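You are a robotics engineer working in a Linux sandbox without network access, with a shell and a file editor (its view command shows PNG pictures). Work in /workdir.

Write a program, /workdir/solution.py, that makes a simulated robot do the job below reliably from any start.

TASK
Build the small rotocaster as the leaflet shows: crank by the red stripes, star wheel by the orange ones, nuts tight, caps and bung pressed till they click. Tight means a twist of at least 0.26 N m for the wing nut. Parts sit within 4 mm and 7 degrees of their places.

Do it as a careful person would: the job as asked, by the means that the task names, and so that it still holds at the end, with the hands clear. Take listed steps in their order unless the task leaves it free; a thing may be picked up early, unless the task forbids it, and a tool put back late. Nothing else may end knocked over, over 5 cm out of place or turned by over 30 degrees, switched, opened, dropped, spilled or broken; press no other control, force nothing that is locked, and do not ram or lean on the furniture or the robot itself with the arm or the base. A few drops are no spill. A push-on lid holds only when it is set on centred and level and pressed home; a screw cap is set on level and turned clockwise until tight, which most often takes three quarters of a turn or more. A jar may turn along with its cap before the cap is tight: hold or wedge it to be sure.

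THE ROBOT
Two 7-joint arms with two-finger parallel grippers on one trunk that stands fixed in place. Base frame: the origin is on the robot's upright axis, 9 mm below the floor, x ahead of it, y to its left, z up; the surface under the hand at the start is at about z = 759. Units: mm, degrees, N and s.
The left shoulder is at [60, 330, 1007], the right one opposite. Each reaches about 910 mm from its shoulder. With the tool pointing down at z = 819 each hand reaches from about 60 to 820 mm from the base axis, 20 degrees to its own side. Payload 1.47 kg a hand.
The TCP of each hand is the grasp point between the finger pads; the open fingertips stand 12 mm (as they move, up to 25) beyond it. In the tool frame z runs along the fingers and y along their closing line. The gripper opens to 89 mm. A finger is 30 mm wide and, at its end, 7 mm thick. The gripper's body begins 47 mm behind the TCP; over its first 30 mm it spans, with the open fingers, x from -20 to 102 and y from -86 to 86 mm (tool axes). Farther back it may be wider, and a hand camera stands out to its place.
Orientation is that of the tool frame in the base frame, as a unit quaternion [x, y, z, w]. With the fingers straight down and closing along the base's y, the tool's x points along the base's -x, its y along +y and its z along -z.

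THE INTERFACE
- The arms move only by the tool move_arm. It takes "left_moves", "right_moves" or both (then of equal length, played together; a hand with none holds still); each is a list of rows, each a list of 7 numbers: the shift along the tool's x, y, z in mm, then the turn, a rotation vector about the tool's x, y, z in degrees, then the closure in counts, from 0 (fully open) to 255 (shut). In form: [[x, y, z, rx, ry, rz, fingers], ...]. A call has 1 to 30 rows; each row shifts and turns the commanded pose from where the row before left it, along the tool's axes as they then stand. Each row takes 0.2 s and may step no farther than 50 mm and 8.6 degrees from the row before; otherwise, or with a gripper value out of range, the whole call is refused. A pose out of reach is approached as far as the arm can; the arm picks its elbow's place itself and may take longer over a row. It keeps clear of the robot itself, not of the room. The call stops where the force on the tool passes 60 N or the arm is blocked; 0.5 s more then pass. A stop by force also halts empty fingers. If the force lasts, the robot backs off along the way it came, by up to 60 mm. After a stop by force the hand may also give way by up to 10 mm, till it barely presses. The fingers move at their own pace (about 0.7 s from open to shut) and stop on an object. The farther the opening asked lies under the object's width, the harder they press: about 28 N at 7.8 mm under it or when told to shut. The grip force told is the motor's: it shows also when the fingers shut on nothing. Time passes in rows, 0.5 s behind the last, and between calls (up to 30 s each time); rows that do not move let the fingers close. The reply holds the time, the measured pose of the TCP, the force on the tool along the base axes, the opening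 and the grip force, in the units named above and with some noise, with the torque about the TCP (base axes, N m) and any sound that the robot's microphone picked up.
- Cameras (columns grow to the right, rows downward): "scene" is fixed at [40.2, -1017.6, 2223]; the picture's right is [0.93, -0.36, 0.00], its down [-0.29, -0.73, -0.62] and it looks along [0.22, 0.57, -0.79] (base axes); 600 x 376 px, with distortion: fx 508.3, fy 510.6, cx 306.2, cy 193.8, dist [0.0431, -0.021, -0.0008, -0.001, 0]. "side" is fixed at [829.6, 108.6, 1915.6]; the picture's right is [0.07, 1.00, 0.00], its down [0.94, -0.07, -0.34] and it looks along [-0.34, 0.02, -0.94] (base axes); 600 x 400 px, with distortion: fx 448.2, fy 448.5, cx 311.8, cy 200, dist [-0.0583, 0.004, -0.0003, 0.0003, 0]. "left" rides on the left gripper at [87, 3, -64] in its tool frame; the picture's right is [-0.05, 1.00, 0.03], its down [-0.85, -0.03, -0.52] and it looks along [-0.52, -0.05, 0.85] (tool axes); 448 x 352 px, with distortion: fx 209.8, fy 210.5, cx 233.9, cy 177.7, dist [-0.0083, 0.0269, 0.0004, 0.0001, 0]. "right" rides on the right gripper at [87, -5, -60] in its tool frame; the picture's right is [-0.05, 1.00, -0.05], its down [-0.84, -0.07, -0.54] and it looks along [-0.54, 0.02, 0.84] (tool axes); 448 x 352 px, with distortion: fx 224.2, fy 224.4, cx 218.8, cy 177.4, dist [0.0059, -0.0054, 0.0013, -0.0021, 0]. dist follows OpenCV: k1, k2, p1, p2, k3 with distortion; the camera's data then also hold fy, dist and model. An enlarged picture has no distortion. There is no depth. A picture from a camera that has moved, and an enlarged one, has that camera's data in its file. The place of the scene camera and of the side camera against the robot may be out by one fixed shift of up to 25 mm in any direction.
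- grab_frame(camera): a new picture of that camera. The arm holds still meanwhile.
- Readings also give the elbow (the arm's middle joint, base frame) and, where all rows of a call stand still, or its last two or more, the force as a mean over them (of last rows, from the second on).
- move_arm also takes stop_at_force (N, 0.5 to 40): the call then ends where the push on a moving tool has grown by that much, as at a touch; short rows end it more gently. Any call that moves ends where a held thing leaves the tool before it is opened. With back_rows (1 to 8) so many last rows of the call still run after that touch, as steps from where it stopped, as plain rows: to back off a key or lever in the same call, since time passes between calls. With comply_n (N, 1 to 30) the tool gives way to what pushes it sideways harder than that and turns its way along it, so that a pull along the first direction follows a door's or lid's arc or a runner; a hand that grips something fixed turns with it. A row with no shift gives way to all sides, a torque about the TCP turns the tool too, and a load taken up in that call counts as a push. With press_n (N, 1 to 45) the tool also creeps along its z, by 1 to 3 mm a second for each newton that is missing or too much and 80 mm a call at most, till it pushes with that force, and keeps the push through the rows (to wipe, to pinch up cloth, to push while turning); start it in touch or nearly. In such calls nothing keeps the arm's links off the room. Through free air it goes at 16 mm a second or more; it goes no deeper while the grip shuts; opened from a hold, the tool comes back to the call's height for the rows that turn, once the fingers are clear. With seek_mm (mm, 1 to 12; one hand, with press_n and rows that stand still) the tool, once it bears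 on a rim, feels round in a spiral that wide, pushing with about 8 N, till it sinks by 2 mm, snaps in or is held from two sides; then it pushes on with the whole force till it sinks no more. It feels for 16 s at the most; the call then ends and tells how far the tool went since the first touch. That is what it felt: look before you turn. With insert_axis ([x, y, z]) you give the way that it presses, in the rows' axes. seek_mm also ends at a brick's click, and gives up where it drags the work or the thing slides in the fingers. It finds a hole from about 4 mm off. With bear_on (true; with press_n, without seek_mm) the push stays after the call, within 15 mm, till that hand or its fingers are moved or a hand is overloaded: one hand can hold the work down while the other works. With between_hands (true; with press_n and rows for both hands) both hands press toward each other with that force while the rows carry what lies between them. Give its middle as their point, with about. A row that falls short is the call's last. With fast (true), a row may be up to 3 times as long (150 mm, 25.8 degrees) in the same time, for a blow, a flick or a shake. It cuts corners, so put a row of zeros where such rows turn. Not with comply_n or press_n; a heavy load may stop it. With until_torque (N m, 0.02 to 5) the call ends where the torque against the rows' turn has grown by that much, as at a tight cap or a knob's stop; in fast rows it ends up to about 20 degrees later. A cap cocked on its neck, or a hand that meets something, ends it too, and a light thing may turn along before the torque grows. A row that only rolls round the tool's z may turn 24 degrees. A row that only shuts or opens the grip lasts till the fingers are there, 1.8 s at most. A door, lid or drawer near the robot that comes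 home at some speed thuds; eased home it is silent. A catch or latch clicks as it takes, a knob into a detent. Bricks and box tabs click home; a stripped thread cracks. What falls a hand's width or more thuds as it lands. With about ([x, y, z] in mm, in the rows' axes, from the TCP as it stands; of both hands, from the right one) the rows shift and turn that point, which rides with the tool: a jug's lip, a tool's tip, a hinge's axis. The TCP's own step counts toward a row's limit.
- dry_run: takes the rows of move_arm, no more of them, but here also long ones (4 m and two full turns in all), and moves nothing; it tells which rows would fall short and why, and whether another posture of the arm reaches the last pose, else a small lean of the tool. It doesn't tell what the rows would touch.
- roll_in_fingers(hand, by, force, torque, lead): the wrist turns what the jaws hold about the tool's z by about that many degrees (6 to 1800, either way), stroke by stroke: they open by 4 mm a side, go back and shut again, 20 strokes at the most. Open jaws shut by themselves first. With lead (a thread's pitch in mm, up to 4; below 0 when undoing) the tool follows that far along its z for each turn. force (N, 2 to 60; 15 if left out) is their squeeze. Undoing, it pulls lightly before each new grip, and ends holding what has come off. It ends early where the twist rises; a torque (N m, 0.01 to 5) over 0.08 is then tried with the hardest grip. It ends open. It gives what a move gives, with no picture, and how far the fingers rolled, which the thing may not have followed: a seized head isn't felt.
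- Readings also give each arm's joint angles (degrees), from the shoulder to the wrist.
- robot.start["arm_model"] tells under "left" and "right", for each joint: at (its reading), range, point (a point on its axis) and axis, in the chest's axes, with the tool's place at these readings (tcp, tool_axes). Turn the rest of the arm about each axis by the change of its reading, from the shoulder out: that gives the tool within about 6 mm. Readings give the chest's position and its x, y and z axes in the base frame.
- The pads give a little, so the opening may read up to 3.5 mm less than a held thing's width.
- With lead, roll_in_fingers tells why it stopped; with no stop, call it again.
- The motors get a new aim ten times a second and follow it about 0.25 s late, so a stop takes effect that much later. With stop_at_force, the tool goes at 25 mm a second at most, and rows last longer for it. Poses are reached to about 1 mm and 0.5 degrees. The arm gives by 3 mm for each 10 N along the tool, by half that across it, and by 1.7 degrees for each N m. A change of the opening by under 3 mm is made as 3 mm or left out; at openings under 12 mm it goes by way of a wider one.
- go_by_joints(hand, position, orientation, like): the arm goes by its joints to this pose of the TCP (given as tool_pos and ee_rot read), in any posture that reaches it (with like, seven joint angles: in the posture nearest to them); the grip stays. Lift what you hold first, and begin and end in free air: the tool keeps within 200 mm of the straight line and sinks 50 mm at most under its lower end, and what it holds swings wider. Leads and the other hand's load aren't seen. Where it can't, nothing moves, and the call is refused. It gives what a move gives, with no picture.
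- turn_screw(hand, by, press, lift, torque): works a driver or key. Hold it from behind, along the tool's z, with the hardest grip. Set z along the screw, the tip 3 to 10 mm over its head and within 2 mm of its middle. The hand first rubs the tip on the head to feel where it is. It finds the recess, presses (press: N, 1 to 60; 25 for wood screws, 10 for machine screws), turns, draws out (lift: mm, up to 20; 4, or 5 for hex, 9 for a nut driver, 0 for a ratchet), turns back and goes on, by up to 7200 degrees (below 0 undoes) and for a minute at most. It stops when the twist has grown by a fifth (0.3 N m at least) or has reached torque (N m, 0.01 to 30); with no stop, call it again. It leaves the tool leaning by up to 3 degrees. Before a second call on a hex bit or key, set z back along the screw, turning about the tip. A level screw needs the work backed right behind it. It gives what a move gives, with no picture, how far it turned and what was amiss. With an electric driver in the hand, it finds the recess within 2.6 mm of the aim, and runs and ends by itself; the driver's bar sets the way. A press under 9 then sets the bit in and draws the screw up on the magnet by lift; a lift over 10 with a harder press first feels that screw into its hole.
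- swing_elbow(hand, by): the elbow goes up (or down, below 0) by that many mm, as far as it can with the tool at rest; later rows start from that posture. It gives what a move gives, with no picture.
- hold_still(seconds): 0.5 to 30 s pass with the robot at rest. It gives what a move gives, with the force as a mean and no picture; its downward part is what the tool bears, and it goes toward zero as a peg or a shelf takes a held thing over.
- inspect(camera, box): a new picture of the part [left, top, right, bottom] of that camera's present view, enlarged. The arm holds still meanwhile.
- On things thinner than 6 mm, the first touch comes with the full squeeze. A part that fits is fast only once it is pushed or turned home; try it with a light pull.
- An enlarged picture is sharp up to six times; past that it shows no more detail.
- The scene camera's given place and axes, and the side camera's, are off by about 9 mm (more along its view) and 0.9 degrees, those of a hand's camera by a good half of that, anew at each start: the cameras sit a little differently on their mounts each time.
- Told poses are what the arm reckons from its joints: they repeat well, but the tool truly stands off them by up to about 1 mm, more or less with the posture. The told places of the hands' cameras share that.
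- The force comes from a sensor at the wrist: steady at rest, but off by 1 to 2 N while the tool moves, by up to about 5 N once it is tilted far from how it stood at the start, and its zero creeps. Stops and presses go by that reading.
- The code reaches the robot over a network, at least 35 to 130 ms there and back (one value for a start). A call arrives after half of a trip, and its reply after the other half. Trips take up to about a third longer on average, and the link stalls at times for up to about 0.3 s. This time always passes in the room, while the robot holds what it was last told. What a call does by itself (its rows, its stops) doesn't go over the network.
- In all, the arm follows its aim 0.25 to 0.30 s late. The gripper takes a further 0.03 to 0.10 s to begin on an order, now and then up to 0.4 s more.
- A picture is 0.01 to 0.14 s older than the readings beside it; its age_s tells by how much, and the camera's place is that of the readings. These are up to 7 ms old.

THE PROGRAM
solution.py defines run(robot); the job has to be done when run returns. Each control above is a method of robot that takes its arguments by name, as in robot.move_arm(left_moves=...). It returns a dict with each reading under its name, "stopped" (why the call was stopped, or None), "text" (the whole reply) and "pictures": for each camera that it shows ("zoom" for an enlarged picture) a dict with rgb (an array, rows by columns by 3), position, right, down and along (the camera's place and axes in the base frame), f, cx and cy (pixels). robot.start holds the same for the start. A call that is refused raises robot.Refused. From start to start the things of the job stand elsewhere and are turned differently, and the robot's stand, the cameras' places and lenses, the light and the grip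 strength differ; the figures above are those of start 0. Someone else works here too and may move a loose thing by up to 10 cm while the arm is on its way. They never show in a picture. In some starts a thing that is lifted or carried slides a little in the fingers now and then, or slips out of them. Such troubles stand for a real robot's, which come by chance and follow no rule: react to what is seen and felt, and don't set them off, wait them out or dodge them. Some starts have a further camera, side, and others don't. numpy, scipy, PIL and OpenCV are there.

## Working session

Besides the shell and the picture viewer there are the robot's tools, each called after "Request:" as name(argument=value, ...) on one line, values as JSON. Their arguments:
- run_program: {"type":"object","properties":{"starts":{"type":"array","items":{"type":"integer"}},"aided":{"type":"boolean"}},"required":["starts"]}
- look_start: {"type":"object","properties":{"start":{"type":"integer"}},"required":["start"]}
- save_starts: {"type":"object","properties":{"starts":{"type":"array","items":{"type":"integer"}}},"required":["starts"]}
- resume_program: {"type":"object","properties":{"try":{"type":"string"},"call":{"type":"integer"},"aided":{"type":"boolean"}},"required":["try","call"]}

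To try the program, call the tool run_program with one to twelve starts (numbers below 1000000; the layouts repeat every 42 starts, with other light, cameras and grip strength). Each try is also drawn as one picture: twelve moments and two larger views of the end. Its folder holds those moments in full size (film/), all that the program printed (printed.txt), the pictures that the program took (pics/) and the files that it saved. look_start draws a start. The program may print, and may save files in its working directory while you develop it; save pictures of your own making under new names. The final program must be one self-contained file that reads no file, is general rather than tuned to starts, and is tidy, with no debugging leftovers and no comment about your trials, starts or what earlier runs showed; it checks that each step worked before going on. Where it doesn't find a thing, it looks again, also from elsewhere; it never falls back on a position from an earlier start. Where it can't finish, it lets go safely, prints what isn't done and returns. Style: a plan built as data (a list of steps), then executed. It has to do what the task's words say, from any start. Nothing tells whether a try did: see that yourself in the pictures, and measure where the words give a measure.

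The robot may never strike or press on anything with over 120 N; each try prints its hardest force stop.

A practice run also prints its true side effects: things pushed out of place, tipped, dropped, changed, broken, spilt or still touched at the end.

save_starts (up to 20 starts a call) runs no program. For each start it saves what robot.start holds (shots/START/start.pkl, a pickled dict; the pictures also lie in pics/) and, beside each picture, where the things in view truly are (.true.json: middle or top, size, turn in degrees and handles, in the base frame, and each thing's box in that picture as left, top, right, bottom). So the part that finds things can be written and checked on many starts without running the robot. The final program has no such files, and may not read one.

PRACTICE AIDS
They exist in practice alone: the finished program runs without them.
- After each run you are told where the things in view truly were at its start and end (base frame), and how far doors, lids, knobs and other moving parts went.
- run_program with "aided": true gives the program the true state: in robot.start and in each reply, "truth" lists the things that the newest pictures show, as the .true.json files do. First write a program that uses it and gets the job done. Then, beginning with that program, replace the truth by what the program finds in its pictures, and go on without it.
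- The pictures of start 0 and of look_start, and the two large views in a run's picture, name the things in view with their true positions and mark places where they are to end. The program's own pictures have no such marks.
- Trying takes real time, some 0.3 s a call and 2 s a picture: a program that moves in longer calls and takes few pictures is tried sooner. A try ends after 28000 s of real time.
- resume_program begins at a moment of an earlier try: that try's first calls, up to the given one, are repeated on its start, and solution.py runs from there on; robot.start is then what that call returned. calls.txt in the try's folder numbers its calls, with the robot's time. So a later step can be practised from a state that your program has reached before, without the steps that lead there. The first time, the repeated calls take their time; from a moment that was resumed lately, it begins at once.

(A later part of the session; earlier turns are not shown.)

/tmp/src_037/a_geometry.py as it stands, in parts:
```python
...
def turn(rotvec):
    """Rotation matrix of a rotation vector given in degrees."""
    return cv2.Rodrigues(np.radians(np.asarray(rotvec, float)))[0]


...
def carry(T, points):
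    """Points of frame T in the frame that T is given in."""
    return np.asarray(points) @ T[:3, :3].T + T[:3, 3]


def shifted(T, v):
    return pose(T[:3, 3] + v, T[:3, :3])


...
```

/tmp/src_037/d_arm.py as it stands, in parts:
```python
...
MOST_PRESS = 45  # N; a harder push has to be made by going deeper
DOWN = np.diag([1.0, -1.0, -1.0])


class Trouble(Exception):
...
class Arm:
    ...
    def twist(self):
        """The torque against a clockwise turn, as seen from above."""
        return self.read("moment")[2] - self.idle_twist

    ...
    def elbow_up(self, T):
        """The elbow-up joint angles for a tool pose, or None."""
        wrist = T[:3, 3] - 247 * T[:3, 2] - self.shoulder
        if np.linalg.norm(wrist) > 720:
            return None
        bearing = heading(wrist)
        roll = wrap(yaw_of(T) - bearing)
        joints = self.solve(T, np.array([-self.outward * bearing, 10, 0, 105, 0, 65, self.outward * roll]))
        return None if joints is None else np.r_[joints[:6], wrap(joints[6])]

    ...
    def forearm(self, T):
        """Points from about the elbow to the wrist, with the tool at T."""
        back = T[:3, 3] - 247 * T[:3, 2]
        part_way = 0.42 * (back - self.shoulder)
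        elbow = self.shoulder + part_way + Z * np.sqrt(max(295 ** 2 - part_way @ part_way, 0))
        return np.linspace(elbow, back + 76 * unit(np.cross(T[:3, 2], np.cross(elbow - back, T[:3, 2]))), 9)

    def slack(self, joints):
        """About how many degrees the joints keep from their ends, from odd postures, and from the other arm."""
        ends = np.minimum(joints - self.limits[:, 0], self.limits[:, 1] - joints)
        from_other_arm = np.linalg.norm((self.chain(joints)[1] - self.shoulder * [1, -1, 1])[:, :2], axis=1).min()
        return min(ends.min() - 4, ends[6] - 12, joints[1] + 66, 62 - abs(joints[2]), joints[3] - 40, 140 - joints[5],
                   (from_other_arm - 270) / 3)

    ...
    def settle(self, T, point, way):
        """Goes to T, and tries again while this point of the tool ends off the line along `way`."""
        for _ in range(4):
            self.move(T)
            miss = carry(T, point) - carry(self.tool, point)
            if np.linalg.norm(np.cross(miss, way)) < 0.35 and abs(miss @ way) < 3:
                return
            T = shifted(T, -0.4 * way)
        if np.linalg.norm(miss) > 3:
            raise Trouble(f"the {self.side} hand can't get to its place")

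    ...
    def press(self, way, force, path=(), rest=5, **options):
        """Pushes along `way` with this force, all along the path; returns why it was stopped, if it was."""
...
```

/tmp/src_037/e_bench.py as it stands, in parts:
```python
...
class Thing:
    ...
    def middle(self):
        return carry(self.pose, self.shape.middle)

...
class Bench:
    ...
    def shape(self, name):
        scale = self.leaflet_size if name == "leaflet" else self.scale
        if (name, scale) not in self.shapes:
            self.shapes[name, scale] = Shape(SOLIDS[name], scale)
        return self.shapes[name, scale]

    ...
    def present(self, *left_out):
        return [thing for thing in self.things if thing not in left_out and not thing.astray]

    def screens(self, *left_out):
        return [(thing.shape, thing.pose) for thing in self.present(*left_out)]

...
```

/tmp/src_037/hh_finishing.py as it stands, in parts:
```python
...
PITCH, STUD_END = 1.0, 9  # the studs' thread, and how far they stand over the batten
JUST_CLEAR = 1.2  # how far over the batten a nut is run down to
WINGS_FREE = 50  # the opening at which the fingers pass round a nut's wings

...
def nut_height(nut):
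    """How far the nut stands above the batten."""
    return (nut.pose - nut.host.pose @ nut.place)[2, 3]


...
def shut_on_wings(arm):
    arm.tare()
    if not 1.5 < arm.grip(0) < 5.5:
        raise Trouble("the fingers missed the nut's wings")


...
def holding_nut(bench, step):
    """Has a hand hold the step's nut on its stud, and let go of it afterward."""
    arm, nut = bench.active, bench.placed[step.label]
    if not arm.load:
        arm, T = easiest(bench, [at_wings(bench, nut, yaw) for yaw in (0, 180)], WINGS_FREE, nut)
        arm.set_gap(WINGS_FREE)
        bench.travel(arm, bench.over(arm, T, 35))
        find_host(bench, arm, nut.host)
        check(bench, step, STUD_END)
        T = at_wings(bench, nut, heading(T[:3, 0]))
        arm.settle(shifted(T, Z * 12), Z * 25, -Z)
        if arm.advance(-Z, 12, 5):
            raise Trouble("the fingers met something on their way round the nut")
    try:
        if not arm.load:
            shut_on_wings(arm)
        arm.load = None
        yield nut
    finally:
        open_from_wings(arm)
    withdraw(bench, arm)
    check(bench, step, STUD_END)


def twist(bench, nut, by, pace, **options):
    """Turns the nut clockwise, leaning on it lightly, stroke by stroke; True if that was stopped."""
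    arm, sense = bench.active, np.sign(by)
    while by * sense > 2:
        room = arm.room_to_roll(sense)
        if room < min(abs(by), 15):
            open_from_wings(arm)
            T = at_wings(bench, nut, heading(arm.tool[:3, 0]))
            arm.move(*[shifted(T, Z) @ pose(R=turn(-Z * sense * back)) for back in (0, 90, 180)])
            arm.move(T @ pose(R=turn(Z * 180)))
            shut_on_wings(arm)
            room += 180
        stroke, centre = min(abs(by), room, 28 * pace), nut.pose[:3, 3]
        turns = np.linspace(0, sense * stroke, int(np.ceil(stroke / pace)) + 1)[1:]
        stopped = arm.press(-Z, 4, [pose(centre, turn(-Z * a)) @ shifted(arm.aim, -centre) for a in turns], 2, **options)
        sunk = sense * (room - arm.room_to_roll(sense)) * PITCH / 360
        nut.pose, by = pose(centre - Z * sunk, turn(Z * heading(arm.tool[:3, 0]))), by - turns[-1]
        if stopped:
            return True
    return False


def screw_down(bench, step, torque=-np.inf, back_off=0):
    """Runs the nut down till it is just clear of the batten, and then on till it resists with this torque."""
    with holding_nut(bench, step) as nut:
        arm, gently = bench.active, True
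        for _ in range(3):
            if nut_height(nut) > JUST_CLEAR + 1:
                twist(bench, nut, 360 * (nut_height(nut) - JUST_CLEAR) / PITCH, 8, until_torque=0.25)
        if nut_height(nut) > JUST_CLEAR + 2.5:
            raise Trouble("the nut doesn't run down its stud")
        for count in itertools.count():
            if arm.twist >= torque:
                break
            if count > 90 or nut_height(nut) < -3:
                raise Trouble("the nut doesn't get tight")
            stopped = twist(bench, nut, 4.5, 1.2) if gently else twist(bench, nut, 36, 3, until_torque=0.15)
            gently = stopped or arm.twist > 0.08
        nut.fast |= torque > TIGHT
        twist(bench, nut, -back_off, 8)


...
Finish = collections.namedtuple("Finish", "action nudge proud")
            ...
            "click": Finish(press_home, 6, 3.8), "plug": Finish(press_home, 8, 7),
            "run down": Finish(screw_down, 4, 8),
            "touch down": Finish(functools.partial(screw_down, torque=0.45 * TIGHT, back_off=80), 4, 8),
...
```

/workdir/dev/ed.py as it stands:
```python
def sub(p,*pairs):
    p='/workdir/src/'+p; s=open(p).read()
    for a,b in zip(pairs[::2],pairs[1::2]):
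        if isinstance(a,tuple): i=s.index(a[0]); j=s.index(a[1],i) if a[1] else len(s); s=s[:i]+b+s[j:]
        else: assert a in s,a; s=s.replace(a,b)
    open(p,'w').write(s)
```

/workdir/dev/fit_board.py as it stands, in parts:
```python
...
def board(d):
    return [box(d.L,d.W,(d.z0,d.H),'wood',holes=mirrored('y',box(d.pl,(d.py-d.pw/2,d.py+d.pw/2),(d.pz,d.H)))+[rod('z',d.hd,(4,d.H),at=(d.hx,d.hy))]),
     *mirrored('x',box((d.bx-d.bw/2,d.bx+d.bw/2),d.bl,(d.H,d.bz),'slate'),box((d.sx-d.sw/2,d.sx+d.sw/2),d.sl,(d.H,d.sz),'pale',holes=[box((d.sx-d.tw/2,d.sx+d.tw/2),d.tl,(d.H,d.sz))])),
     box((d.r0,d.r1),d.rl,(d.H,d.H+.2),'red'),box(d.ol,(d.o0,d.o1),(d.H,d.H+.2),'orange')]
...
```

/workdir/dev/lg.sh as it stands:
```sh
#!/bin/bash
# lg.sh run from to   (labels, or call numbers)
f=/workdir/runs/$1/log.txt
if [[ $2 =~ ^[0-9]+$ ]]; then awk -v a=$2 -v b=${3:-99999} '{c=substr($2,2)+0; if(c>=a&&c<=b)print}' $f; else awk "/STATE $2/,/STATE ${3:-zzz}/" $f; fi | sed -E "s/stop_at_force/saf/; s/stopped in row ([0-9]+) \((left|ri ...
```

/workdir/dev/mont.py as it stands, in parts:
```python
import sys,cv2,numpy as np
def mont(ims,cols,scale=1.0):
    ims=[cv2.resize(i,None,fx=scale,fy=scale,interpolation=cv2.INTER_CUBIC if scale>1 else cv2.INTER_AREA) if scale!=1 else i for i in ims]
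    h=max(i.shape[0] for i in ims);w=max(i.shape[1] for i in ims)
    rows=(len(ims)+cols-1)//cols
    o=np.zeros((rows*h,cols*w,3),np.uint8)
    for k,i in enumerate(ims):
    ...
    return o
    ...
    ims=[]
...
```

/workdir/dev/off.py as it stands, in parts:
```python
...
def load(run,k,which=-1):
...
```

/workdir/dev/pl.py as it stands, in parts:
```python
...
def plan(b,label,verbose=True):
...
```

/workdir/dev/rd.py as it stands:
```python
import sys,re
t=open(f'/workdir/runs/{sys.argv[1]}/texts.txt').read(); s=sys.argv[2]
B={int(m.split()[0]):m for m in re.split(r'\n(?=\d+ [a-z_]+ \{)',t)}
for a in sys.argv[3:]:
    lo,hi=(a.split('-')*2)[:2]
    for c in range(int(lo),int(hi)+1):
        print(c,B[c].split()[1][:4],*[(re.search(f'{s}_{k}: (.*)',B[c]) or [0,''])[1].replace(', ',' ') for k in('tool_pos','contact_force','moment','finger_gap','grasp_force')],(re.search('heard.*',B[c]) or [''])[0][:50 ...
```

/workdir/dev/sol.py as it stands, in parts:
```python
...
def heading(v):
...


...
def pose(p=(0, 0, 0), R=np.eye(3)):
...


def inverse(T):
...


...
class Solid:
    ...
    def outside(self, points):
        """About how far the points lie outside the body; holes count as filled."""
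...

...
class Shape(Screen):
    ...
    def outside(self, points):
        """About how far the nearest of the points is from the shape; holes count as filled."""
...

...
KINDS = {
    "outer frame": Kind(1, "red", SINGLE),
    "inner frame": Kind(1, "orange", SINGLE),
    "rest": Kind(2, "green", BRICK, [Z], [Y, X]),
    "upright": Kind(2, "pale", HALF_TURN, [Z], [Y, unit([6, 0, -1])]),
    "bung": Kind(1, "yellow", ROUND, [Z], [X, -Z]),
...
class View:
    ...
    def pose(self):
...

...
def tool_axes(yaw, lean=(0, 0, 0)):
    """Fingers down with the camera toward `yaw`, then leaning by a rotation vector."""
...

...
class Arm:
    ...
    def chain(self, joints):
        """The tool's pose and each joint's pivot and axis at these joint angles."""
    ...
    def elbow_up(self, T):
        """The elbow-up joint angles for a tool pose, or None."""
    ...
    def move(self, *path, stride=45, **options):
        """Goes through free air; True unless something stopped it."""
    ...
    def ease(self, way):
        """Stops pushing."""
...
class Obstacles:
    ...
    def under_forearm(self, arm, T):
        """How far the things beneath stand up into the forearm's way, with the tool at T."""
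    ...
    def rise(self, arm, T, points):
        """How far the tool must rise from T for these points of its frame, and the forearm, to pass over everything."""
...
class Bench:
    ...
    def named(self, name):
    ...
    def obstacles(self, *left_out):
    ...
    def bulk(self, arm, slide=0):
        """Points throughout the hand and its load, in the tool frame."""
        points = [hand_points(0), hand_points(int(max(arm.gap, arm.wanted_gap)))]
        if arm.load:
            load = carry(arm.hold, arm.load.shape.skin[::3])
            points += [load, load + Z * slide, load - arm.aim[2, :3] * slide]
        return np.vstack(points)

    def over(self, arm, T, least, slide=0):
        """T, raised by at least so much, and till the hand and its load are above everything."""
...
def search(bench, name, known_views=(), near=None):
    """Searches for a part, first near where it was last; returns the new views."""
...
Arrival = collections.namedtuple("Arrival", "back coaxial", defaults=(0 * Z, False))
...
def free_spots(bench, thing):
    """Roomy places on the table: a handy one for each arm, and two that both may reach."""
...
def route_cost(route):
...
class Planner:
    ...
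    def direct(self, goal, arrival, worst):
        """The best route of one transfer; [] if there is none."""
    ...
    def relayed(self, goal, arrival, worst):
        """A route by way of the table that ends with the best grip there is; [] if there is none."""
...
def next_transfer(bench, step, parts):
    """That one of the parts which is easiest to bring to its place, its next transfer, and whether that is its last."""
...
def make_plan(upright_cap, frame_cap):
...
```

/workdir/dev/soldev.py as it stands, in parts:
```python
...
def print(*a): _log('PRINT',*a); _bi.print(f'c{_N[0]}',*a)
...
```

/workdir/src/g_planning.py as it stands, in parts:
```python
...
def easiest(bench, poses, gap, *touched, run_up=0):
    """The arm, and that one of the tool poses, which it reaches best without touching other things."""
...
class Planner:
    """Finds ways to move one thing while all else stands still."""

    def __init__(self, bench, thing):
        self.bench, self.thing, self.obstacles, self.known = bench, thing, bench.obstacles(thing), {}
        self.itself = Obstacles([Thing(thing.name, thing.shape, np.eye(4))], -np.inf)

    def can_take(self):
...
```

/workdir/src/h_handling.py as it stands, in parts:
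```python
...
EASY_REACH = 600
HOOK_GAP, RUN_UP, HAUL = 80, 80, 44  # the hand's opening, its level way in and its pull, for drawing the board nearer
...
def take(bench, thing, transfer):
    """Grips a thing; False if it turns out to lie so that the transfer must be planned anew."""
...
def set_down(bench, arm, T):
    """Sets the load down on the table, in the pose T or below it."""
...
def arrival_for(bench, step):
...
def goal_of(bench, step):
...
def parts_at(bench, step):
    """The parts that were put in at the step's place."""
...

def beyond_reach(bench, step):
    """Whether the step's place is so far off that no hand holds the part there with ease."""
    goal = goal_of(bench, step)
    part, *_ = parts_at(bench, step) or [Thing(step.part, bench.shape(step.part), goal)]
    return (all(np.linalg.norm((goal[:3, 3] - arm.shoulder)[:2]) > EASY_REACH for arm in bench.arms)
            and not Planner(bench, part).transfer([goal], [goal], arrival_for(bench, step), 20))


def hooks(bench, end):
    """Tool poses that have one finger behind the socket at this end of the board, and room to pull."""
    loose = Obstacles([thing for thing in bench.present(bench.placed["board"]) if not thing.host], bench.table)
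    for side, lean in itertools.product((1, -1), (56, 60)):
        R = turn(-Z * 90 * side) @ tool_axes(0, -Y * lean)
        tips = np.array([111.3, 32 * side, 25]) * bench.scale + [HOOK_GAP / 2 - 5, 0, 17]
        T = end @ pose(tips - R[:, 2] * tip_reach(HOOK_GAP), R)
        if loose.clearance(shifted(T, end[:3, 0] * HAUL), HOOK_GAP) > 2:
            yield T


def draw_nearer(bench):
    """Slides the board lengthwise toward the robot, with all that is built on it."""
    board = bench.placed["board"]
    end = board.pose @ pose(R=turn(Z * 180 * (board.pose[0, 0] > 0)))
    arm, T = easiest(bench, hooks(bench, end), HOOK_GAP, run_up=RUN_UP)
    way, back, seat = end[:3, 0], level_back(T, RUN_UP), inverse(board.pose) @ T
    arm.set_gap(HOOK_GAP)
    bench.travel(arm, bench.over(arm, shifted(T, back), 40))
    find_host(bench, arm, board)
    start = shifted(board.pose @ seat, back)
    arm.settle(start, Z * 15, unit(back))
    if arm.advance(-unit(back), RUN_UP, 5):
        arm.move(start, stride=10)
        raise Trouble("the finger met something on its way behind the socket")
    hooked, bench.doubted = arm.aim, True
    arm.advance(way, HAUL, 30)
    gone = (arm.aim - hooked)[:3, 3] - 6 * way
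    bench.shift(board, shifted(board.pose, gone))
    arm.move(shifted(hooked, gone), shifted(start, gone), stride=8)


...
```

```bash
cd /workdir; dev/lg.sh 040_start73 184 316 | cut -c1-170 | grep -v "go_b" | head -60
```

```text
[c184 p47] host board [-.2 -.4 .2] [-. . -.] sup .91
[c184 p47] CHECK 1 True [.3 -.4 . -.1 .2 .3]
[c184 p47] == STATE plain-side rest
[c184 p47] take rest left .43 [7, 8] w 34.76 [692. 587. 803.]
[c187 p48] sight rest [-.2 -. -.] [-.1 . .7] sup .82
[c196 p49] hand rest [-.3 -.1 4.2] [.1 .4 .1] sup .93
[c197 p50] sight board [-.1 -.6 -.] [. . -.] sup .85
[c198 p50] l {} stopped in row 1 (left hand): the held thing left the tool; the commanded pose is now the measured one [639. 83. 915.7] F [.4 -.5 .1] M [.09 .08 .01] g .0
[c198 p50] PRINT plain-side rest: the rest has slipped out of the fingers
[c200 p50] (state)
[c206 p53] cand rest True (0.27, [639, 84, 766]) (0.18, [641, 86, 766]) (0.17, [602, 94, 805]) (0.17, [636, 77, 766])
[c214 p56] examine rest .8 [636.7 84.8 816.6] [-.16 -. .99]
[c218 p57] sight board [-. -.2 -.] [-. . .] sup .89
[c226 p57] (state)
[c233 p60] cand crank False (0.51, [408, 35, 755]) (0.27, [426, 15, 755]) (0.24, [366, 47, 755]) (0.18, [340, 31, 755])
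[c237 p61] sight board [.1 .2 .2] [.1 -. -.] sup .91
[c244 p61] (state)
[c251 p64] cand rest False (0.18, [606, 131, 746]) (0.14, [598, 133, 746]) (0.11, [623, 132, 746])
[c251 p64] cand rest True
[c273 p74] cand rest True (0.27, [579, 97, 766]) (0.16, [584, 98, 766]) (0.16, [568, 89, 766]) (0.14, [619, 84, 805])
[c279 p77] examine rest .8 [575.7 98.3 817.] [.16 -. -.99]
[c279 p77] take rest right .26 [1, 8] w 34.76 [576. 98. 817.]
[c282 p78] sight rest [-.4 -.1 .] [-. . -.5] sup .8
[c294 p79] hand rest [1.7 -. 21.5] [-. -.6 -.] sup .94
[c295 p80] sight board [. -.3 .] [-. -. .1] sup .81
[c299 p81] hand rest [-.4 . 2.5] [-. .6 -.] sup .89
[c299 p81] host board [1.3 -.3 .6] [. . .] sup .63
[c304 p81] r {saf: 3} TOUCH [576.8 98.7 890.] F [-.2 .3 -2.2] M [-.04 -.03 -.02] g 34.7
[c305 p81] r {p5} [576.9 99. 879.5] F [-2.7 -.6 -.6] M [-.11 .2 .04] g 34.7
[c305 p81] SHORT -2.32
[c306 p81] r {p1} [576.9 98.9 879.5] F [-2.8 -.5 -.6] M [-.13 .18 .04] g 34.7
[c308 p82] hand rest [-. . -.4] [-. -.1 -.] sup .8
[c308 p82] host board [.1 -.3 -.3] [-. -. .] sup .82
[c308 p82] (state)
[c314 p83] host board [.2 -.2 .2] [. . .] sup .89
[c314 p83] CHECK 1 True [-.7 -.3 -.3 -.1 .3 -.4]
[c314 p83] == STATE red-side upright
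[c314 p83] take upright right 1.47 [15, 15] w 14.48 [715. -399. 822.]
```

```bash
cd /workdir; grep -c "lies so that" runs/03*/log.txt runs/04*/log.txt | grep -v ":0"; dev/lg.sh 040_start72 625 660 | cut -c1-170 | grep -v "go_b" | head -20; for r in runs/031* runs/034* runs/037* runs/040*; do grep -q "is built" $r/log.txt || (echo -n "$r: "; grep PRINT $r/log.txt | tail -3 | head -1 | cut -c1-120); done
```

```text
runs/031_start50/log.txt:7
runs/032_start43/log.txt:6
runs/032_start45/log.txt:7
runs/032_start47/log.txt:7
runs/032_start53/log.txt:6
runs/032_start54/log.txt:1
runs/032_start55/log.txt:7
runs/033_start56/log.txt:6
runs/033_start57/log.txt:6
runs/033_start58/log.txt:6
runs/033_start59/log.txt:6
runs/033_start60/log.txt:7
runs/033_start61/log.txt:6
runs/034_start100/log.txt:6
runs/034_start87/log.txt:6
runs/034_start99/log.txt:1
runs/037_start30/log.txt:7
runs/037_start31/log.txt:7
runs/040_start72/log.txt:1
runs/040_start73/log.txt:10
[c628 p110] l {saf: 4} TOUCH [471. 133. 952.5] F [1.2 . .3] M [.01 .2 .01] g .0
[c629 p110] l {p11} [471.6 132.4 952.3] F [-.8 1.4 11.] M [.03 .27 .02] g .0
[c630 p110] l {p19} {heard: snap} [471.7 132.5 951.] F [-3.3 1.7 18.7] M [.08 .36 .03] g .0
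[c631 p110] l {p1} [470.1 133.3 951.3] F [1.7 -.3 .3] M [-.01 .2 .03] g .0
[c636 p111] host outer frame [-.1 1. .1] [-. . -.1] sup .84
[c636 p111] CHECK 1 True [-1.4 .1 2. .4 .2 -.8]
[c636 p111] == STATE crank
[c636 p111] PRINT crank: no crank lies so that it can be taken
[c638 p111] (state)
[c645 p114] cand crank True (0.41, [777, -67, 761]) (0.02, [686, 272, 784]) (0.01, [610, 266, 784]) (0.0, [614, 273, 775])
[c651 p117] examine crank .76 [743.4 -44.3 761.4] [.03 .01 1.]
[c651 p117] take crank right 17.71 [6, 8] w 19.09 [743. -44. 761.]
[c657 p118] sight crank [.3 -.9 .] [-. -. .1] sup .82
runs/031_start50: [2039s c801 p222] PRINT plain-side frame cap: no black cap lies so that it can be taken
runs/034_start100: [1639s c914 p232] PRINT batten: no batten lies so that it can be taken
runs/034_start87: [1395s c510 p217] PRINT peg: no peg lies so that it can be taken
runs/037_start30: [1121s c458 p157] PRINT outer frame: no outer frame lies so that it can be taken
runs/037_start31: [2692s c1185 p356] PRINT first wing nut: no wing nut lies so that it can be taken
runs/040_start66: [1661s c724 p137] PRINT orange-side frame cap: the outer frame isn't where it was
runs/040_start72: [5979s c2608 p341] PRINT second wing nut: the wing nut won't go in
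runs/040_start73: [2373s c1102 p333] PRINT crank: no crank lies so that it can be taken
```

```bash
cd /workdir; dev/lg.sh 040_start72 715 745 | cut -c1-170 | grep -v "go_b" | head -16; dev/lg.sh 040_start72 790 815 | cut -c1-170 | grep -v "go_b" | head -14; python3 dev/rd.py 040_start72 right 722-725 798-801; dev/lg.sh 040_start71 1040 1075 | cut -c1-170 | grep -v "go_b" | head -14
```

```text
[c716 p125] host outer frame [.2 .2 -.2] [. . -.1] sup .82
[c716 p125] CHECK 1 True [2. -1.3 .8 4.5 1.1 -.1]
[c716 p125] == STATE star wheel
[c716 p125] take star wheel right 10.34 [30, 30] w 45.47 [776. -284. 774.]
[c720 p126] sight star wheel [.1 -1. .1] [-. -. .1] sup .85
[c725 p126] PRINT star wheel: the fingers missed the star wheel
[c727 p126] (state)
[c727 p126] take star wheel right 12.11 [30, 30] w 45.47 [775. -284. 774.]
[c730 p127] sight star wheel [-.3 -3. -.2] [1.4 -. -2.5] sup .84
[c730 p127] take star wheel right 14.05 [30, 30] w 45.47 [772. -283. 774.]
[c732 p128] sight star wheel [-. . -.] [-. . .1] sup .85
[c740 p129] hand star wheel [. -.2 .1] [.1 . -.] sup .81
[c741 p130] sight inner frame [.4 -1.9 .2] [-.1 -. .3] sup .85
[c745 p131] hand star wheel [.1 . -.] [.1 -.1 -.] sup .79
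[c745 p131] host inner frame [.4 -.5 -.] [. . -.] sup .71
[c791 p139] host inner frame [.1 -.1 -.2] [. -. -.1] sup .88
[c791 p139] CHECK 1 True [-.2 .2 -.1 -.2 .1 .3]
[c791 p139] == STATE upper mould
[c791 p139] take upper mould right .94 [7, 8] w 57.69 [473. -443. 763.]
[c795 p140] sight upper mould [.7 -.7 .1] [. . -.3] sup .94
[c801 p140] PRINT upper mould: the fingers missed the upper mould
[c803 p140] (state)
[c810 p143] cand upper mould True (0.76, [537, -495, 752]) (0.55, [537, -495, 775]) (0.29, [528, -499, 789]) (0.24, [513, -521, 789])
722 move [780.9 -268.0 833.1] [-0.3 -0.3 0.3] [-0.01 0.0 0.03] 52.1 0.2 
723 move [781.0 -268.3 784.6] [0.1 -0.3 0.6] [-0.02 0.0 0.03] 52.1 0.0 
724 move [780.9 -268.3 784.5] [-0.3 -0.2 0.4] [-0.03 0.0 0.02] 48.6 25.0 
725 move [781.7 -268.9 785.1] [2.2 -0.7 1.0] [-0.03 0.02 0.02] 54.7 0.0 
798 move [474.3 -442.6 806.6] [-0.3 0.0 -0.1] [-0.01 -0.03 0.03] 77.9 0.0 
799 move [475.5 -442.4 783.4] [-0.6 0.2 3.0] [-0.05 -0.18 0.03] 78.3 0.8 
800 move [474.5 -441.9 781.5] [-0.3 0.0 -0.1] [-0.02 -0.02 0.04] 0.0 20.5 
801 move [474.4 -441.8 781.5] [-0.3 0.0 -0.2] [-0.02 -0.03 0.04] 77.5 0.0 
[c1040 p161] l {p5} [515.2 29.1 979.8] F [.1 2.1 5.1] M [-.18 .11 .42] g 4.0
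[c1040 p161] TWIST 4.5 1.2 {} False h -.07 yaw 22.26 .42 4.0
[c1040 p161] TWIST 0 8 {} False h -.07 yaw 22.26 .42 4.0
[c1045 p162] host inner frame [1. .2 .3] [. .1 .1] sup .9
[c1045 p162] CHECK 1 True [-.3 -.1 -. -.4 -.2 .]
[c1045 p162] == STATE first wing nut
[c1047 p163] sight inner frame [.3 -.7 .] [-. . .2] sup .83
[c1048 p164] host inner frame [.3 -. -.2] [. . .] sup .87
[c1048 p164] CHECK 1 True [-.8 -. -.4 .1 .9 -.]
[c1056 p164] PRINT first wing nut: the fingers missed the nuts wings
[c1058 p164] (state)
[c1060 p165] sight inner frame [.2 -.2 -.] [-. . -.2] sup .82
[c1061 p166] host inner frame [.3 . -.3] [. . -.] sup .88
[c1061 p166] CHECK 1 True [-.7 -. -.4 -.4 .1 .]
```

```bash
cd /workdir; rm -rf /tmp/src_040; cp -r src /tmp/src_040; cat dev/ed.py; cat > dev/tmp.py <<'E'
from off import *
b,V=load(40,66,434)
arm=b.arms[0]
T=arm.chain(np.array([53.5, 41.9, -8.0, 111.8, -1.5, -27.7, 7.2]))[0]
for P in (T,arm.parking,pose((500,100,900),tool_axes(30))):
    t=time.time()
    for _ in range(50): arm.elbow_up(P)
    print((time.time()-t)/50*1e3,'ms')
ob=b.obstacles(); pts=b.bulk(arm); ob.heights
t=time.time()
for _ in range(50): ob.rise(arm,T,pts)
print((time.time()-t)/50*1e3,'ms')
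E
cd dev; python3 tmp.py; cd ..; grep -n "forearm" src/*.py; python3 dev/rd.py 040_start71 left 1050-1056
```

```text
def sub(p,*pairs):
    p='/workdir/src/'+p; s=open(p).read()
    for a,b in zip(pairs[::2],pairs[1::2]):
        if isinstance(a,tuple): i=s.index(a[0]); j=s.index(a[1],i) if a[1] else len(s); s=s[:i]+b+s[j:]
        else: assert a in s,a; s=s.replace(a,b)
    open(p,'w').write(s)
1.6473817825317383 ms
0.9493875503540039 ms
0.7203245162963867 ms
0.7463455200195312 ms
src/d_arm.py:162:    def forearm(self, T):
src/e_bench.py:7:FOREARM = 110  # the room that the forearm needs round its axis
src/e_bench.py:76:    def under_forearm(self, arm, T):
src/e_bench.py:77:        """How far the things beneath stand up into the forearm's way, with the tool at T."""
src/e_bench.py:78:        apart = self.points[self.points[:, 2] > self.table + 40][::3, None] - arm.forearm(T)
src/e_bench.py:83:        """How far the tool must rise from T for these points of its frame, and the forearm, to pass over everything."""
src/e_bench.py:85:        return max((self.heights[cells(points)] - points[:, 2]).max() + 22, self.under_forearm(arm, T))
src/g_planning.py:64:    return np.inf if obstacles.under_forearm(arm, T) else 0.2 * max(20 - slack, 0) + 3 * max(5 - slack, 0)
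1050 move [616.5 11.2 992.8] [0.7 1.0 0.8] [-0.16 0.12 0.01] 49.9 0.0 
1051 move [616.4 11.0 992.9] [0.7 0.9 1.0] [-0.16 0.13 -0.01] 49.9 0.2 
1052 move [616.4 11.0 992.8] [1.2 1.0 0.9] [-0.17 0.19 0.0] 49.9 0.1 
1053 move [616.1 10.7 982.2] [1.1 1.0 0.9] [-0.17 0.18 0.01] 49.9 0.0 
1054 move [615.9 10.2 981.1] [-0.9 -0.2 1.0] [-0.2 0.31 0.73] 6.1 26.3 
1055 move [616.4 10.1 981.0] [0.6 0.3 0.9] [-0.16 0.28 0.67] 4.8 26.3 
1056 move [615.5 9.7 980.8] [0.9 0.9 0.9] [-0.16 0.15 0.0] 49.9 0.2 
```

```bash
cd /workdir/dev; cat > e.py <<'E'
from ed import sub
sub('d_arm.py',
("    def forearm(self, T):","    def slack("),'''    def forearm(self, T):
        """Points from the elbow to the wrist, with the tool at T; at the end of its reach the arm is straight."""
        joints = self.elbow_up(T)
        ends = (self.shoulder, carry(T, WRIST)) if joints is None else self.chain(joints)[1][3:5]
        return np.linspace(*ends, 9)

''',
"wrist = T[:3, 3] - 247 * T[:3, 2] - self.shoulder","wrist = carry(T, WRIST) - self.shoulder",
"DOWN = np.diag([1.0, -1.0, -1.0])\n","DOWN = np.diag([1.0, -1.0, -1.0])\nWRIST = -247 * Z  # in the tool frame\n",
'''            if np.linalg.norm(np.cross(miss, way)) < 0.35 and abs(miss @ way) < 3:
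                return
''','''            if self.reading["stopped"] or np.linalg.norm(np.cross(miss, way)) < 0.35 and abs(miss @ way) < 2.9:
                break
''',
"        if np.linalg.norm(miss) > 3:\n","        if self.reading[\"stopped\"] or np.linalg.norm(miss) > 3:\n")
sub('hh_finishing.py',
"JUST_CLEAR = 1.2 ","JUST_CLEAR = 1.4 ",
'''        if not arm.load:
            shut_on_wings(arm)
        arm.load = None
''','''        if arm.load:
            arm.press(-Z, LEANING, rest=8)
            nut.pose, arm.load = arm.tool @ arm.hold, None
        else:
            shut_on_wings(arm)
''',
"stopped = arm.press(-Z, 4, [pose(centre, turn(-Z * a)) @ shifted(arm.aim, -centre) for a in turns], 2, **options)",
"path = [pose(centre, turn(-Z * a)) @ shifted(arm.aim, -centre) for a in turns]\n        stopped = arm.press(-Z, LEANING, path, 2, **options)",
"WINGS_FREE = 50 ","LEANING = 4  # N, on a nut while it is turned\nWINGS_FREE = 50 ",
("def screw_down(","        if nut_height(nut) > JUST_CLEAR + 2.5"),'''def screw_down(bench, step, torque=-np.inf, back_off=0):
    """Runs the nut down till it is just clear of the batten, and then on till it resists with this torque.

    If it has met the batten, it is turned back by `back_off` degrees.
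    """
    with holding_nut(bench, step) as nut:
        arm, gently = bench.active, True
        met = nut_height(nut) > JUST_CLEAR + 1 and all(
            twist(bench, nut, 360 * (nut_height(nut) - JUST_CLEAR) / PITCH, 8, until_torque=0.25) for _ in range(3))
''',
"        twist(bench, nut, -back_off, 8)\n","        if met or torque > 0:\n            twist(bench, nut, -back_off, 8)\n",
'"run down": Finish(screw_down, 4, 8),','"run down": Finish(functools.partial(screw_down, back_off=720), 4, 8),')
E
python3 e.py; cd ..; grep -n "247" src/*.py; grep -n "def carry" -A6 src/a_geometry.py; grep -n "def outside" -A12 src/a_geometry.py; cat dev/plan_all.py
```

```text
src/d_arm.py:9:WRIST = -247 * Z  # in the tool frame
58:def carry(T, points):
59-    """Points of frame T in the frame that T is given in."""
60-    return np.asarray(points) @ T[:3, :3].T + T[:3, 3]
61-
62-
63-def shifted(T, v):
64-    return pose(T[:3, 3] + v, T[:3, :3])
111:    def outside(self, points):
112-        """About how far the points lie outside the body; holes count as filled."""
113-        return (points @ self.normals.T - self.offsets).max(-1)
114-
115-    def contains(self, points):
116-        inside = self.outside(points) < 0
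117-        for hole in self.holes:
118-            inside &= hole.outside(points) > 0
119-        return inside
120-
121-    def crossing(self, points, rays):
122-        """Where points + t * rays enter and leave the body."""
123-        speed = rays @ self.normals.T
--
212:    def outside(self, points):
213-        """About how far the nearest of the points is from the shape; holes count as filled."""
214-        return np.maximum.reduceat(points @ self.normals.T - self.offsets, self.first_planes, axis=1).min()
215-
216-    def _sample_edges(self, spacing):
217-        edges = [edge + (solid.colour,) for solid in self.solids for edge in solid.edges()]
218-        start, end, one, other, smooth, colour = map(np.array, zip(*edges))
219-        counts = np.ceil(np.linalg.norm(end - start, axis=1) / spacing - 0.25).astype(int)
220-        index = np.repeat(np.arange(len(edges)), counts)
221-        share = np.concatenate([(np.arange(n) + 0.5) / max(n, 1) for n in counts])
222-        points = start[index] + share[:, None] * (end - start)[index]
223-        one, other = one[index], other[index]
224-        across = unit(one - other) * 0.08
from pl import *
def truthbench(k):
    b=fakebench(k); tr=truth(k); bt=tr[0]; b.scale=bt['size'][0]/340; b.table=bt['foot_top_z'][0]
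    for t in tr:
        sh=b.shape(t['name']); R=turn(Z*t['yaw'])@turn(X*90*(t['tilt']>45)); T=pose(np.array(t['centre'])-R@sh.middle,R)
        if t['name']=='board': T[2,3]=b.table
        elif t['foot_top_z'][0]<b.table+3: T[2,3]+=b.table-carry(T,sh.vertices)[:,2].min()
        b.add(t['name'],T)
    b.placed['board']=b.things[0]; u=sorted(b.named('upright'),key=lambda t:t.middle[1]); d=unit(u[1].middle-u[0].middle)
    r=b.add('rack',pose([*(u[0].middle-30*b.scale*d)[:2],b.table],turn(Z*heading(d)))); b.add('bung',r.pose@b.sized(IN_RACK[2][1]))
    P=cell_points(0); b.bare=np.float32((P[...,0]>230)&(P[...,0]<1000)&(abs(P[...,1])<720))
    b.add('leaflet',pose([max(750,carry(b.things[0].pose,b.things[0].shape.vertices)[:,0].max()+40),b.things[0].middle[1]+60,b.table]))
    b.caps=("blue cap","black cap")[::1 if k%2 else -1]
    return b
if __name__=='__main__':
  for k in sys.argv[1:]:
    b=load(*map(int,k.split(':')),'peg')[0] if ':' in k else truthbench(int(k)); o=[]; t0=time.time()
    for s in make_plan(*b.caps):
        if s.label in b.placed: continue
        host=b.placed[s.host]; goal=host.pose@b.sized(s.at)
        if all(t.host for t in b.named(s.part)): b.placed[s.label]=b.add(s.part,goal); b.placed[s.label].host=host; continue
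        t1=time.time(); r,t=plan(b,s.label,False)
        ln=lambda p,T:round(angle((T@inverse(p.hold))[:3,2],-Z))
        d=lambda p:f"{p.arm.side[0]}{p.cost:.0f}({ln(p,p.start)},{ln(p,p.goal)})".replace('(0,0)','')
        if not r or route_cost(r)>9: o.append(f"{s.part[:3]}:"+('>'.join(map(d,r)) or 'NONE')+f'[{time.time()-t1:.0f}s]')
        t=t or [t for t in b.named(s.part) if not t.host][0]
        t.pose,t.host=goal,host; b.placed[s.label]=t
        if r: b.active=r[-1].arm
    print(k,round(time.time()-t0),' '.join(o),flush=True)
```

```bash
cd /workdir/dev; cat > e.py <<'E'
from ed import sub
sub('h_handling.py',
("def beyond_reach(","def hooks("),'''def beyond_reach(bench, step):
    """Whether the step's place is so far off that no hand holds the part there with ease."""
    goal = goal_of(bench, step)
    planner = Planner(bench, Thing(step.part, bench.shape(step.part), goal), *bench.loose(), *parts_at(bench, step))
    return (all(np.linalg.norm((goal[:3, 3] - arm.shoulder)[:2]) > EASY_REACH for arm in bench.arms)
            and not planner.transfer([goal], [goal], arrival_for(bench, step), 20))


def move_aside(bench, thing):
    """Takes a loose part to a roomy place on the table."""
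    planner = Planner(bench, thing)
    stops = sum(planner.stops(), [])
    transfer = stops and planner.transfer([thing.pose], stops)
    if transfer and take(bench, thing, transfer):
        transfer.arm.move(shifted(transfer.arm.aim, Z * 30), stride=10)
        set_down(bench, transfer.arm, transfer.goal)


''',
'''    arm, T = easiest(bench, hooks(bench, end), HOOK_GAP, run_up=RUN_UP)
''','''    hauled = inverse(shifted(board.pose, end[:3, 0] * HAUL))
    for thing in bench.loose():
        if board.shape.outside(carry(hauled, thing.corners)) < 12:
            move_aside(bench, thing)
    arm, T = easiest(bench, hooks(bench, end), HOOK_GAP, run_up=RUN_UP)
''')
sub('g_planning.py',
'''    def __init__(self, bench, thing):
        self.bench, self.thing, self.obstacles, self.known = bench, thing, bench.obstacles(thing), {}''',
'''    def __init__(self, bench, thing, *ignored):
        self.bench, self.thing, self.obstacles, self.known = bench, thing, bench.obstacles(thing, *ignored), {}''')
sub('e_bench.py',
'''    def screens(self''','''    def loose(self):
        """The parts that aren't built in."""
        return [thing for thing in self.present() if thing.name in KINDS and not thing.host]

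    def screens(self''')
E
python3 e.py; cd ..; python3 dev/build.py dev/log.py "_LIMIT=12000"; cd dev; cat > tmp.py <<'E'
from pl import *
import re
for run,k in [(31,50),(32,43),(32,45),(32,47),(32,53),(32,55),(33,56),(33,57),(33,58),(33,59),(33,60),(33,61),(34,100),(34,87),(37,31),(40,73)]:
    L=[l for l in open(f'/workdir/runs/{run:03d}_start{k}/log.txt')]
    i=[n for n,l in enumerate(L) if 'lies so that' in l]
    lab=re.search('PRINT (.*?):',L[i[-1]])[1]; name=re.search('no (.*) lies',L[i[-1]])[1]
    ex=[l for l in L[:i[-1]] if 'examine '+name in l]
    try:
        b,V=load(run,k,-1)
    except Exception as e: print(run,k,'load',e); continue
    B=b.placed['board']
    for t in b.things:
        if t.name==name and not t.host:
            t.astray=False; W=inverse(B.pose)@t.pose
            print(run,k,lab,'in board',carry(inverse(B.pose),t.middle).round(),'up',W[2,:3].round(1),'at',t.middle[:2].round(),Planner(b,t).can_take())
E
python3 tmp.py
```

```text
31 50 plain-side frame cap in board [555. 400.  10.] up [-0. -0.  1.] at [1003. -586.] False
32 47 plain-side upright in board [353.  17.   7.] up [ 0.  1. -0.] at [ 463. -280.] True
```

```bash
cd /workdir/dev; grep -c "def move_aside" ../src/h_handling.py; cat > tmp.py <<'E'
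from pl import *
import re
for run,k in [(31,50),(32,43),(32,45),(32,47),(32,53),(32,55),(33,56),(33,57),(33,58),(33,59),(33,60),(33,61),(34,100),(34,87),(37,31),(40,73)]:
    L=[l for l in open(f'/workdir/runs/{run:03d}_start{k}/log.txt')]
    i=[n for n,l in enumerate(L) if 'lies so that' in l]
    lab=re.search('PRINT (.*?):',L[i[-1]])[1]; name=re.search('no (.*) lies',L[i[-1]])[1]
    c=int(re.search(r'c(\d+)',[l for l in L[i[-2]:] if '(state)' in l][0])[1])
    try:
        b,V=load(run,k,c)
    except Exception as e: print(run,k,'load',e); continue
    B=b.placed['board']
    for t in b.things:
        if t.name==name and not t.host:
            t.astray=False; W=inverse(B.pose)@t.pose
            print(run,k,c,lab,'in board',carry(inverse(B.pose),t.middle).round(),'up',W[2,:3].round(1),'at',t.middle[:2].round(),Planner(b,t).can_take(),flush=True)
E
python3 tmp.py
```

```text
1
31 50 795 plain-side frame cap in board [103.  78.  41.] up [0.1 0.4 0.9] at [ 659. -150.] False
```

```bash
cd /workdir/dev; cat > tmp.py <<'E'
from pl import *
import re
for run,k in [(31,50),(32,43),(32,45),(32,47),(32,53),(32,55),(33,56),(33,57),(33,58),(33,59),(33,60),(33,61),(34,100),(34,87),(37,31),(40,73)]:
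    L=[l for l in open(f'/workdir/runs/{run:03d}_start{k}/log.txt')]
    i=[n for n,l in enumerate(L) if 'lies so that' in l]
    lab=re.search('PRINT (.*?):',L[i[-1]])[1]; name=re.search('no (.*) lies',L[i[-1]])[1]
    ex=[l for l in L[:i[-1]] if 'examine '+name in l]
    b,V=load(run,k,-1); B=b.placed['board']
    if ex:
        p=np.array(re.findall(r'\[([^\]]*)\]',ex[-1])[1].split(),float)
        print(run,k,lab,'| in board',carry(inverse(B.pose),p).round(),ex[-1].split('examine')[1].strip()[:70])
    else: print(run,k,lab,'no examine')
E
python3 tmp.py; cat drop.py
```

```text
31 50 plain-side frame cap | in board [103.  78.  41.] black cap 0.48 [ 659.3 -149.7  793.7] [0.09 0.45 0.89]
32 43 plain-side frame cap no examine
32 45 plain-side upright's cap | in board [-113.   98.   18.] black cap 0.05 [357.5 149.4 761.7] [ 0.08  0.41 -0.91]
32 47 plain-side upright | in board [353.  17.   7.] upright 0.75 [ 462.9 -279.5  760.5] [ 0.  1. -0.]
32 53 plain-side upright | in board [-147.  400.   10.] upright 0.06 [ 561.1 -377.5  762.4] [-0.11 -0.99  0.02]
32 55 plain-side upright | in board [-389. -287.    6.] upright 0.13 [ 942.1 -302.   752.3] [ 0.01  1.   -0.  ]
33 56 bung | in board [460. 116.  58.] bung 0.11 [ 699.3 -557.2  805. ] [ 0.71  0.7  -0.11]
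33 57 lower mould | in board [-435. -183.   28.] lower mould 0.09 [947.3 194.5 782. ] [0.01 1.   0.05]
33 58 inner frame no examine
33 59 bung | in board [ 211. -344.   35.] bung 0.05 [ 783.7 -432.8  786.3] [-0.08  0.06 -0.99]
33 60 second wing nut | in board [  91. -107.   36.] wing nut 0.08 [ 425.9 -127.   785. ] [-0.91 -0.38 -0.18]
33 61 bung | in board [ -52. -102.   42.] bung 0.15 [382.3  80.6 788.2] [-0.    0.01  1.  ]
34 100 batten | in board [ -12. -101.   32.] batten 0.1 [479.1   8.4 781.4] [-0.01 -0.09  1.  ]
34 87 peg | in board [128.  63.  32.] peg 0.29 [592.9  86.9 775.9] [-0.12  0.65 -0.75]
37 31 first wing nut | in board [-157.  100.   15.] wing nut 0.09 [496.8 155.2 760.6] [0.   0.04 1.  ]
40 73 crank | in board [146.   7.  27.] crank 0.18 [699.1  -6.3 773.4] [-0.51 -0.38  0.77]
_DROPPED=set(); DROP=0.5
@_wrap('insert')
def _(f,b,step,tr):
    rnd=np.random.default_rng(int(abs(tr.goal[:3,3]).sum()*100))
    if step.label not in _DROPPED:
        _DROPPED.add(step.label)
        p={'wing nut':.8,'bung':1,'outer frame':.3,'inner frame':.5,'blue cap':0,'black cap':0,'peg':0,'rest':0,'upright':0}.get(step.part,DROP)
        if rnd.uniform()<p:
            arm=tr.arm; th=arm.load
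            path=b.route(arm,b.over(arm,tr.goal@inverse(arm.hold),45,SLIDE),b.obstacles(th))
            n=1+int(rnd.uniform(0,.5)*len(path))
            while n>1 and np.linalg.norm((path[n-1]-b.placed['board'].pose)[:2,3])<190: n-=1
            arm.move(*path[:n])
            arm.move(arm.within_reach(nudged(arm.aim,[0,0,10 if step.part=='wing nut' else 1,*rnd.normal(0,25 if step.part=='wing nut' else 2,2).clip(-30,30),0])))
            _log('DROP',th.name,(arm.tool@arm.hold)[:3,3].round())
            arm.load=None; th.pose,th.astray=arm.tool@arm.hold,True
            arm.grip(min(arm.gap+6,88)); arm.grip(min(arm.gap+6,88))
            raise Trouble(f'the {th.name} was dropped')
    return f(b,step,tr)
```

```bash
cd /workdir/dev; cat > tmp.py <<'E'
from pl import *
b,V=load(40,66,'orange-side frame cap'); plan(b,'orange-side frame cap')
b,V=load(40,66,434); plan(b,'orange-side frame cap')
arm=b.arms[0]; T=arm.chain(np.array([53.5, 41.9, -8.0, 111.8, -1.5, -27.7, 7.2]))[0]; print(b.obstacles().under_forearm(arm,T))
b,V=load(40,73,226)
for s in make_plan(*b.caps)[:5]: print(s.label,beyond_reach(b,s))
E
python3 tmp.py; (timeout 540 python3 fuzz.py 16 24 > /tmp/f1.txt 2>&1 &) ; timeout 500 python3 fuzz.py 24 32 > /tmp/f2.txt 2>&1; cat /tmp/f1.txt /tmp/f2.txt; echo; sed -n 17,32p /tmp/fuzz.txt
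```

```text
orange-side frame cap 14.2 r3[0, 0][ 336. -165.] l24[45, 45][444. 197.]
orange-side frame cap 14.6 r3[0, 0][ 549. -115.] l22[60, 30][444. 197.]
89.70034622571599
peg False
orange-side rest False
plain-side rest False
red-side upright False
plain-side upright False
16 [505.  99.] 6 21
17 [ 638. -117.] -6 110 red-side upright's cap:2>27>5 haul
18 [529.  -8.] 112 29
19 [490. 104.] 112 14
20 [484. 196.] -159 75 plain-side upright's cap:2>26>2
21 [600.  10.] 151 75 plain-side upright's cap:2>28>5 haul
22 [491.  71.] 6 35
23 [607. 108.] 149 62 plain-side upright's cap:4>27>4
24 [445. 109.] 33 33
25 [496. -59.] 62 37 plain-side upright's cap:39
26 [572.  65.] 101 56
27 [586. -58.] -2 120 red-side upright's cap:2>26>4
28 [493.  61.] -143 33
29 [531.  21.] -3 84 red-side upright's cap:2>25>3 batten:NONE[332.  96.]False
30 [534. 112.] 136 72 plain-side upright's cap:2>26>2
31 [639. -40.] 0 40 haul

16 [505.  99.] 6 23
17 [ 638. -117.] -6 145 red-side upright's cap:2>27>5 haul
18 [529.  -8.] 112 30
19 [490. 104.] 112 16
20 [484. 196.] -159 82 plain-side upright's cap:2>26>2
21 [600.  10.] 151 91 plain-side upright's cap:2>28>5 haul
22 [491.  71.] 6 35
23 [607. 108.] 149 68 plain-side upright's cap:4>27>4
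24 [445. 109.] 33 49
25 [496. -59.] 62 39 plain-side upright's cap:39
26 [572.  65.] 101 59
27 [586. -58.] -2 124 red-side upright's cap:2>26>4
28 [493.  61.] -143 36
29 [531.  21.] -3 85 red-side upright's cap:2>25>3 batten:NONE[332.  96.]False
30 [534. 112.] 136 71 plain-side upright's cap:2>26>2
31 [639. -40.] 0 42 haul
```

```bash
cd /workdir/dev; sed -e 's/^        t=t or \[t for.*/        if not r: pickle.dump((s.label,[(t.name,t.pose,bool(t.host)) for t in b.things],b.bare),open(f"\/tmp\/none{seed}.pkl","wb")); import code; exec(open("tmp2.py").read()); sys.exit()\n&/' fuzz.py > x1.py; cat > tmp2.py <<'E'
print(s.label,goal_of(b,s)[:3,3],b.scale)
for p in b.named(s.part):
    if p.host: continue
    P=Planner(b,p); print(p.middle,p.pose[2,:3],heading(p.pose[:3,0]),P.can_take(),[x[:2] for x in free_spots(b,p)])
    g=goal_of(b,s); tr=P.transfer([g],[g]); print(' goal-goal',tr and tr.cost)
    for st in P.stops():
        a=P.transfer(st,[g]); c=P.transfer([p.pose],st); print('  stops',len(st),st[0][2,:3],a and (a.cost,a.arm.side),c and (c.cost,c.arm.side))
E
timeout 500 python3 x1.py 80 81
```

```text
orange-side frame cap [584.87  -4.25 897.05] 1.0367736759459392
[ 549.35 -285.01  756.56] [-0.  1.  0.] 70.80428008423355 True [array([ 360., -170.]), array([ 325., -120.]), array([450., 300.]), array([ 415., -505.])]
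 goal-goal 0.07944154167983575
  stops 16 [0. 0. 1.] (np.float64(0.9691205138420229), 'right') None
  stops 32 [0. 1. 0.] (np.float64(26.50437464904302), 'right') (np.float64(2.103985586717444), 'right')
[ 384.03 -326.32  756.56] [ 0.  1. -0.] -54.909403348262664 True [array([ 360., -170.]), array([ 325., -120.]), array([450., 300.]), array([ 410., -505.])]
 goal-goal 0.07944154167983575
  stops 16 [0. 0. 1.] (np.float64(0.9691205138420229), 'right') None
  stops 32 [0. 1. 0.] (np.float64(26.590243888719034), 'right') (np.float64(2.521329459564538), 'right')
```

```bash
cd /workdir/dev; cat > tmp2.py <<'E'
parts=[p for p in b.named(s.part) if not p.host]; g=goal_of(b,s)
for _ in range(4):
    thing,tr,last=next_transfer(b,s,parts)
    print(parts.index(thing),tr.arm.side,round(tr.cost,1),last,tr.goal[:3,3].round(),tr.goal[2,:3].round(1),round(heading(tr.goal[:3,0])),flush=True)
    if last: break
    thing.pose=tr.goal
    P=Planner(b,thing); print('   direct',route_cost(P.direct(g,Arrival(),np.inf)),'relayed',[t.cost for t in P.relayed(g,Arrival(),np.inf)])
E
timeout 560 python3 x1.py 80 81
```

```text
0 right 1.8 False [ 367. -177.  763.] [0. 1. 0.] -135
   direct 38.41172237395389 relayed [np.float64(22.047356572486976), np.float64(0.9691205138420229)]
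0 right 21.8 False [ 410. -505.  755.] [0. 0. 1.] 135
   direct 0.07944154167983619 relayed [np.float64(0.07944154167983575), np.float64(1.0938247796178757)]
0 right 0.1 True [585.  -4. 897.] [0. 0. 1.] 54
```

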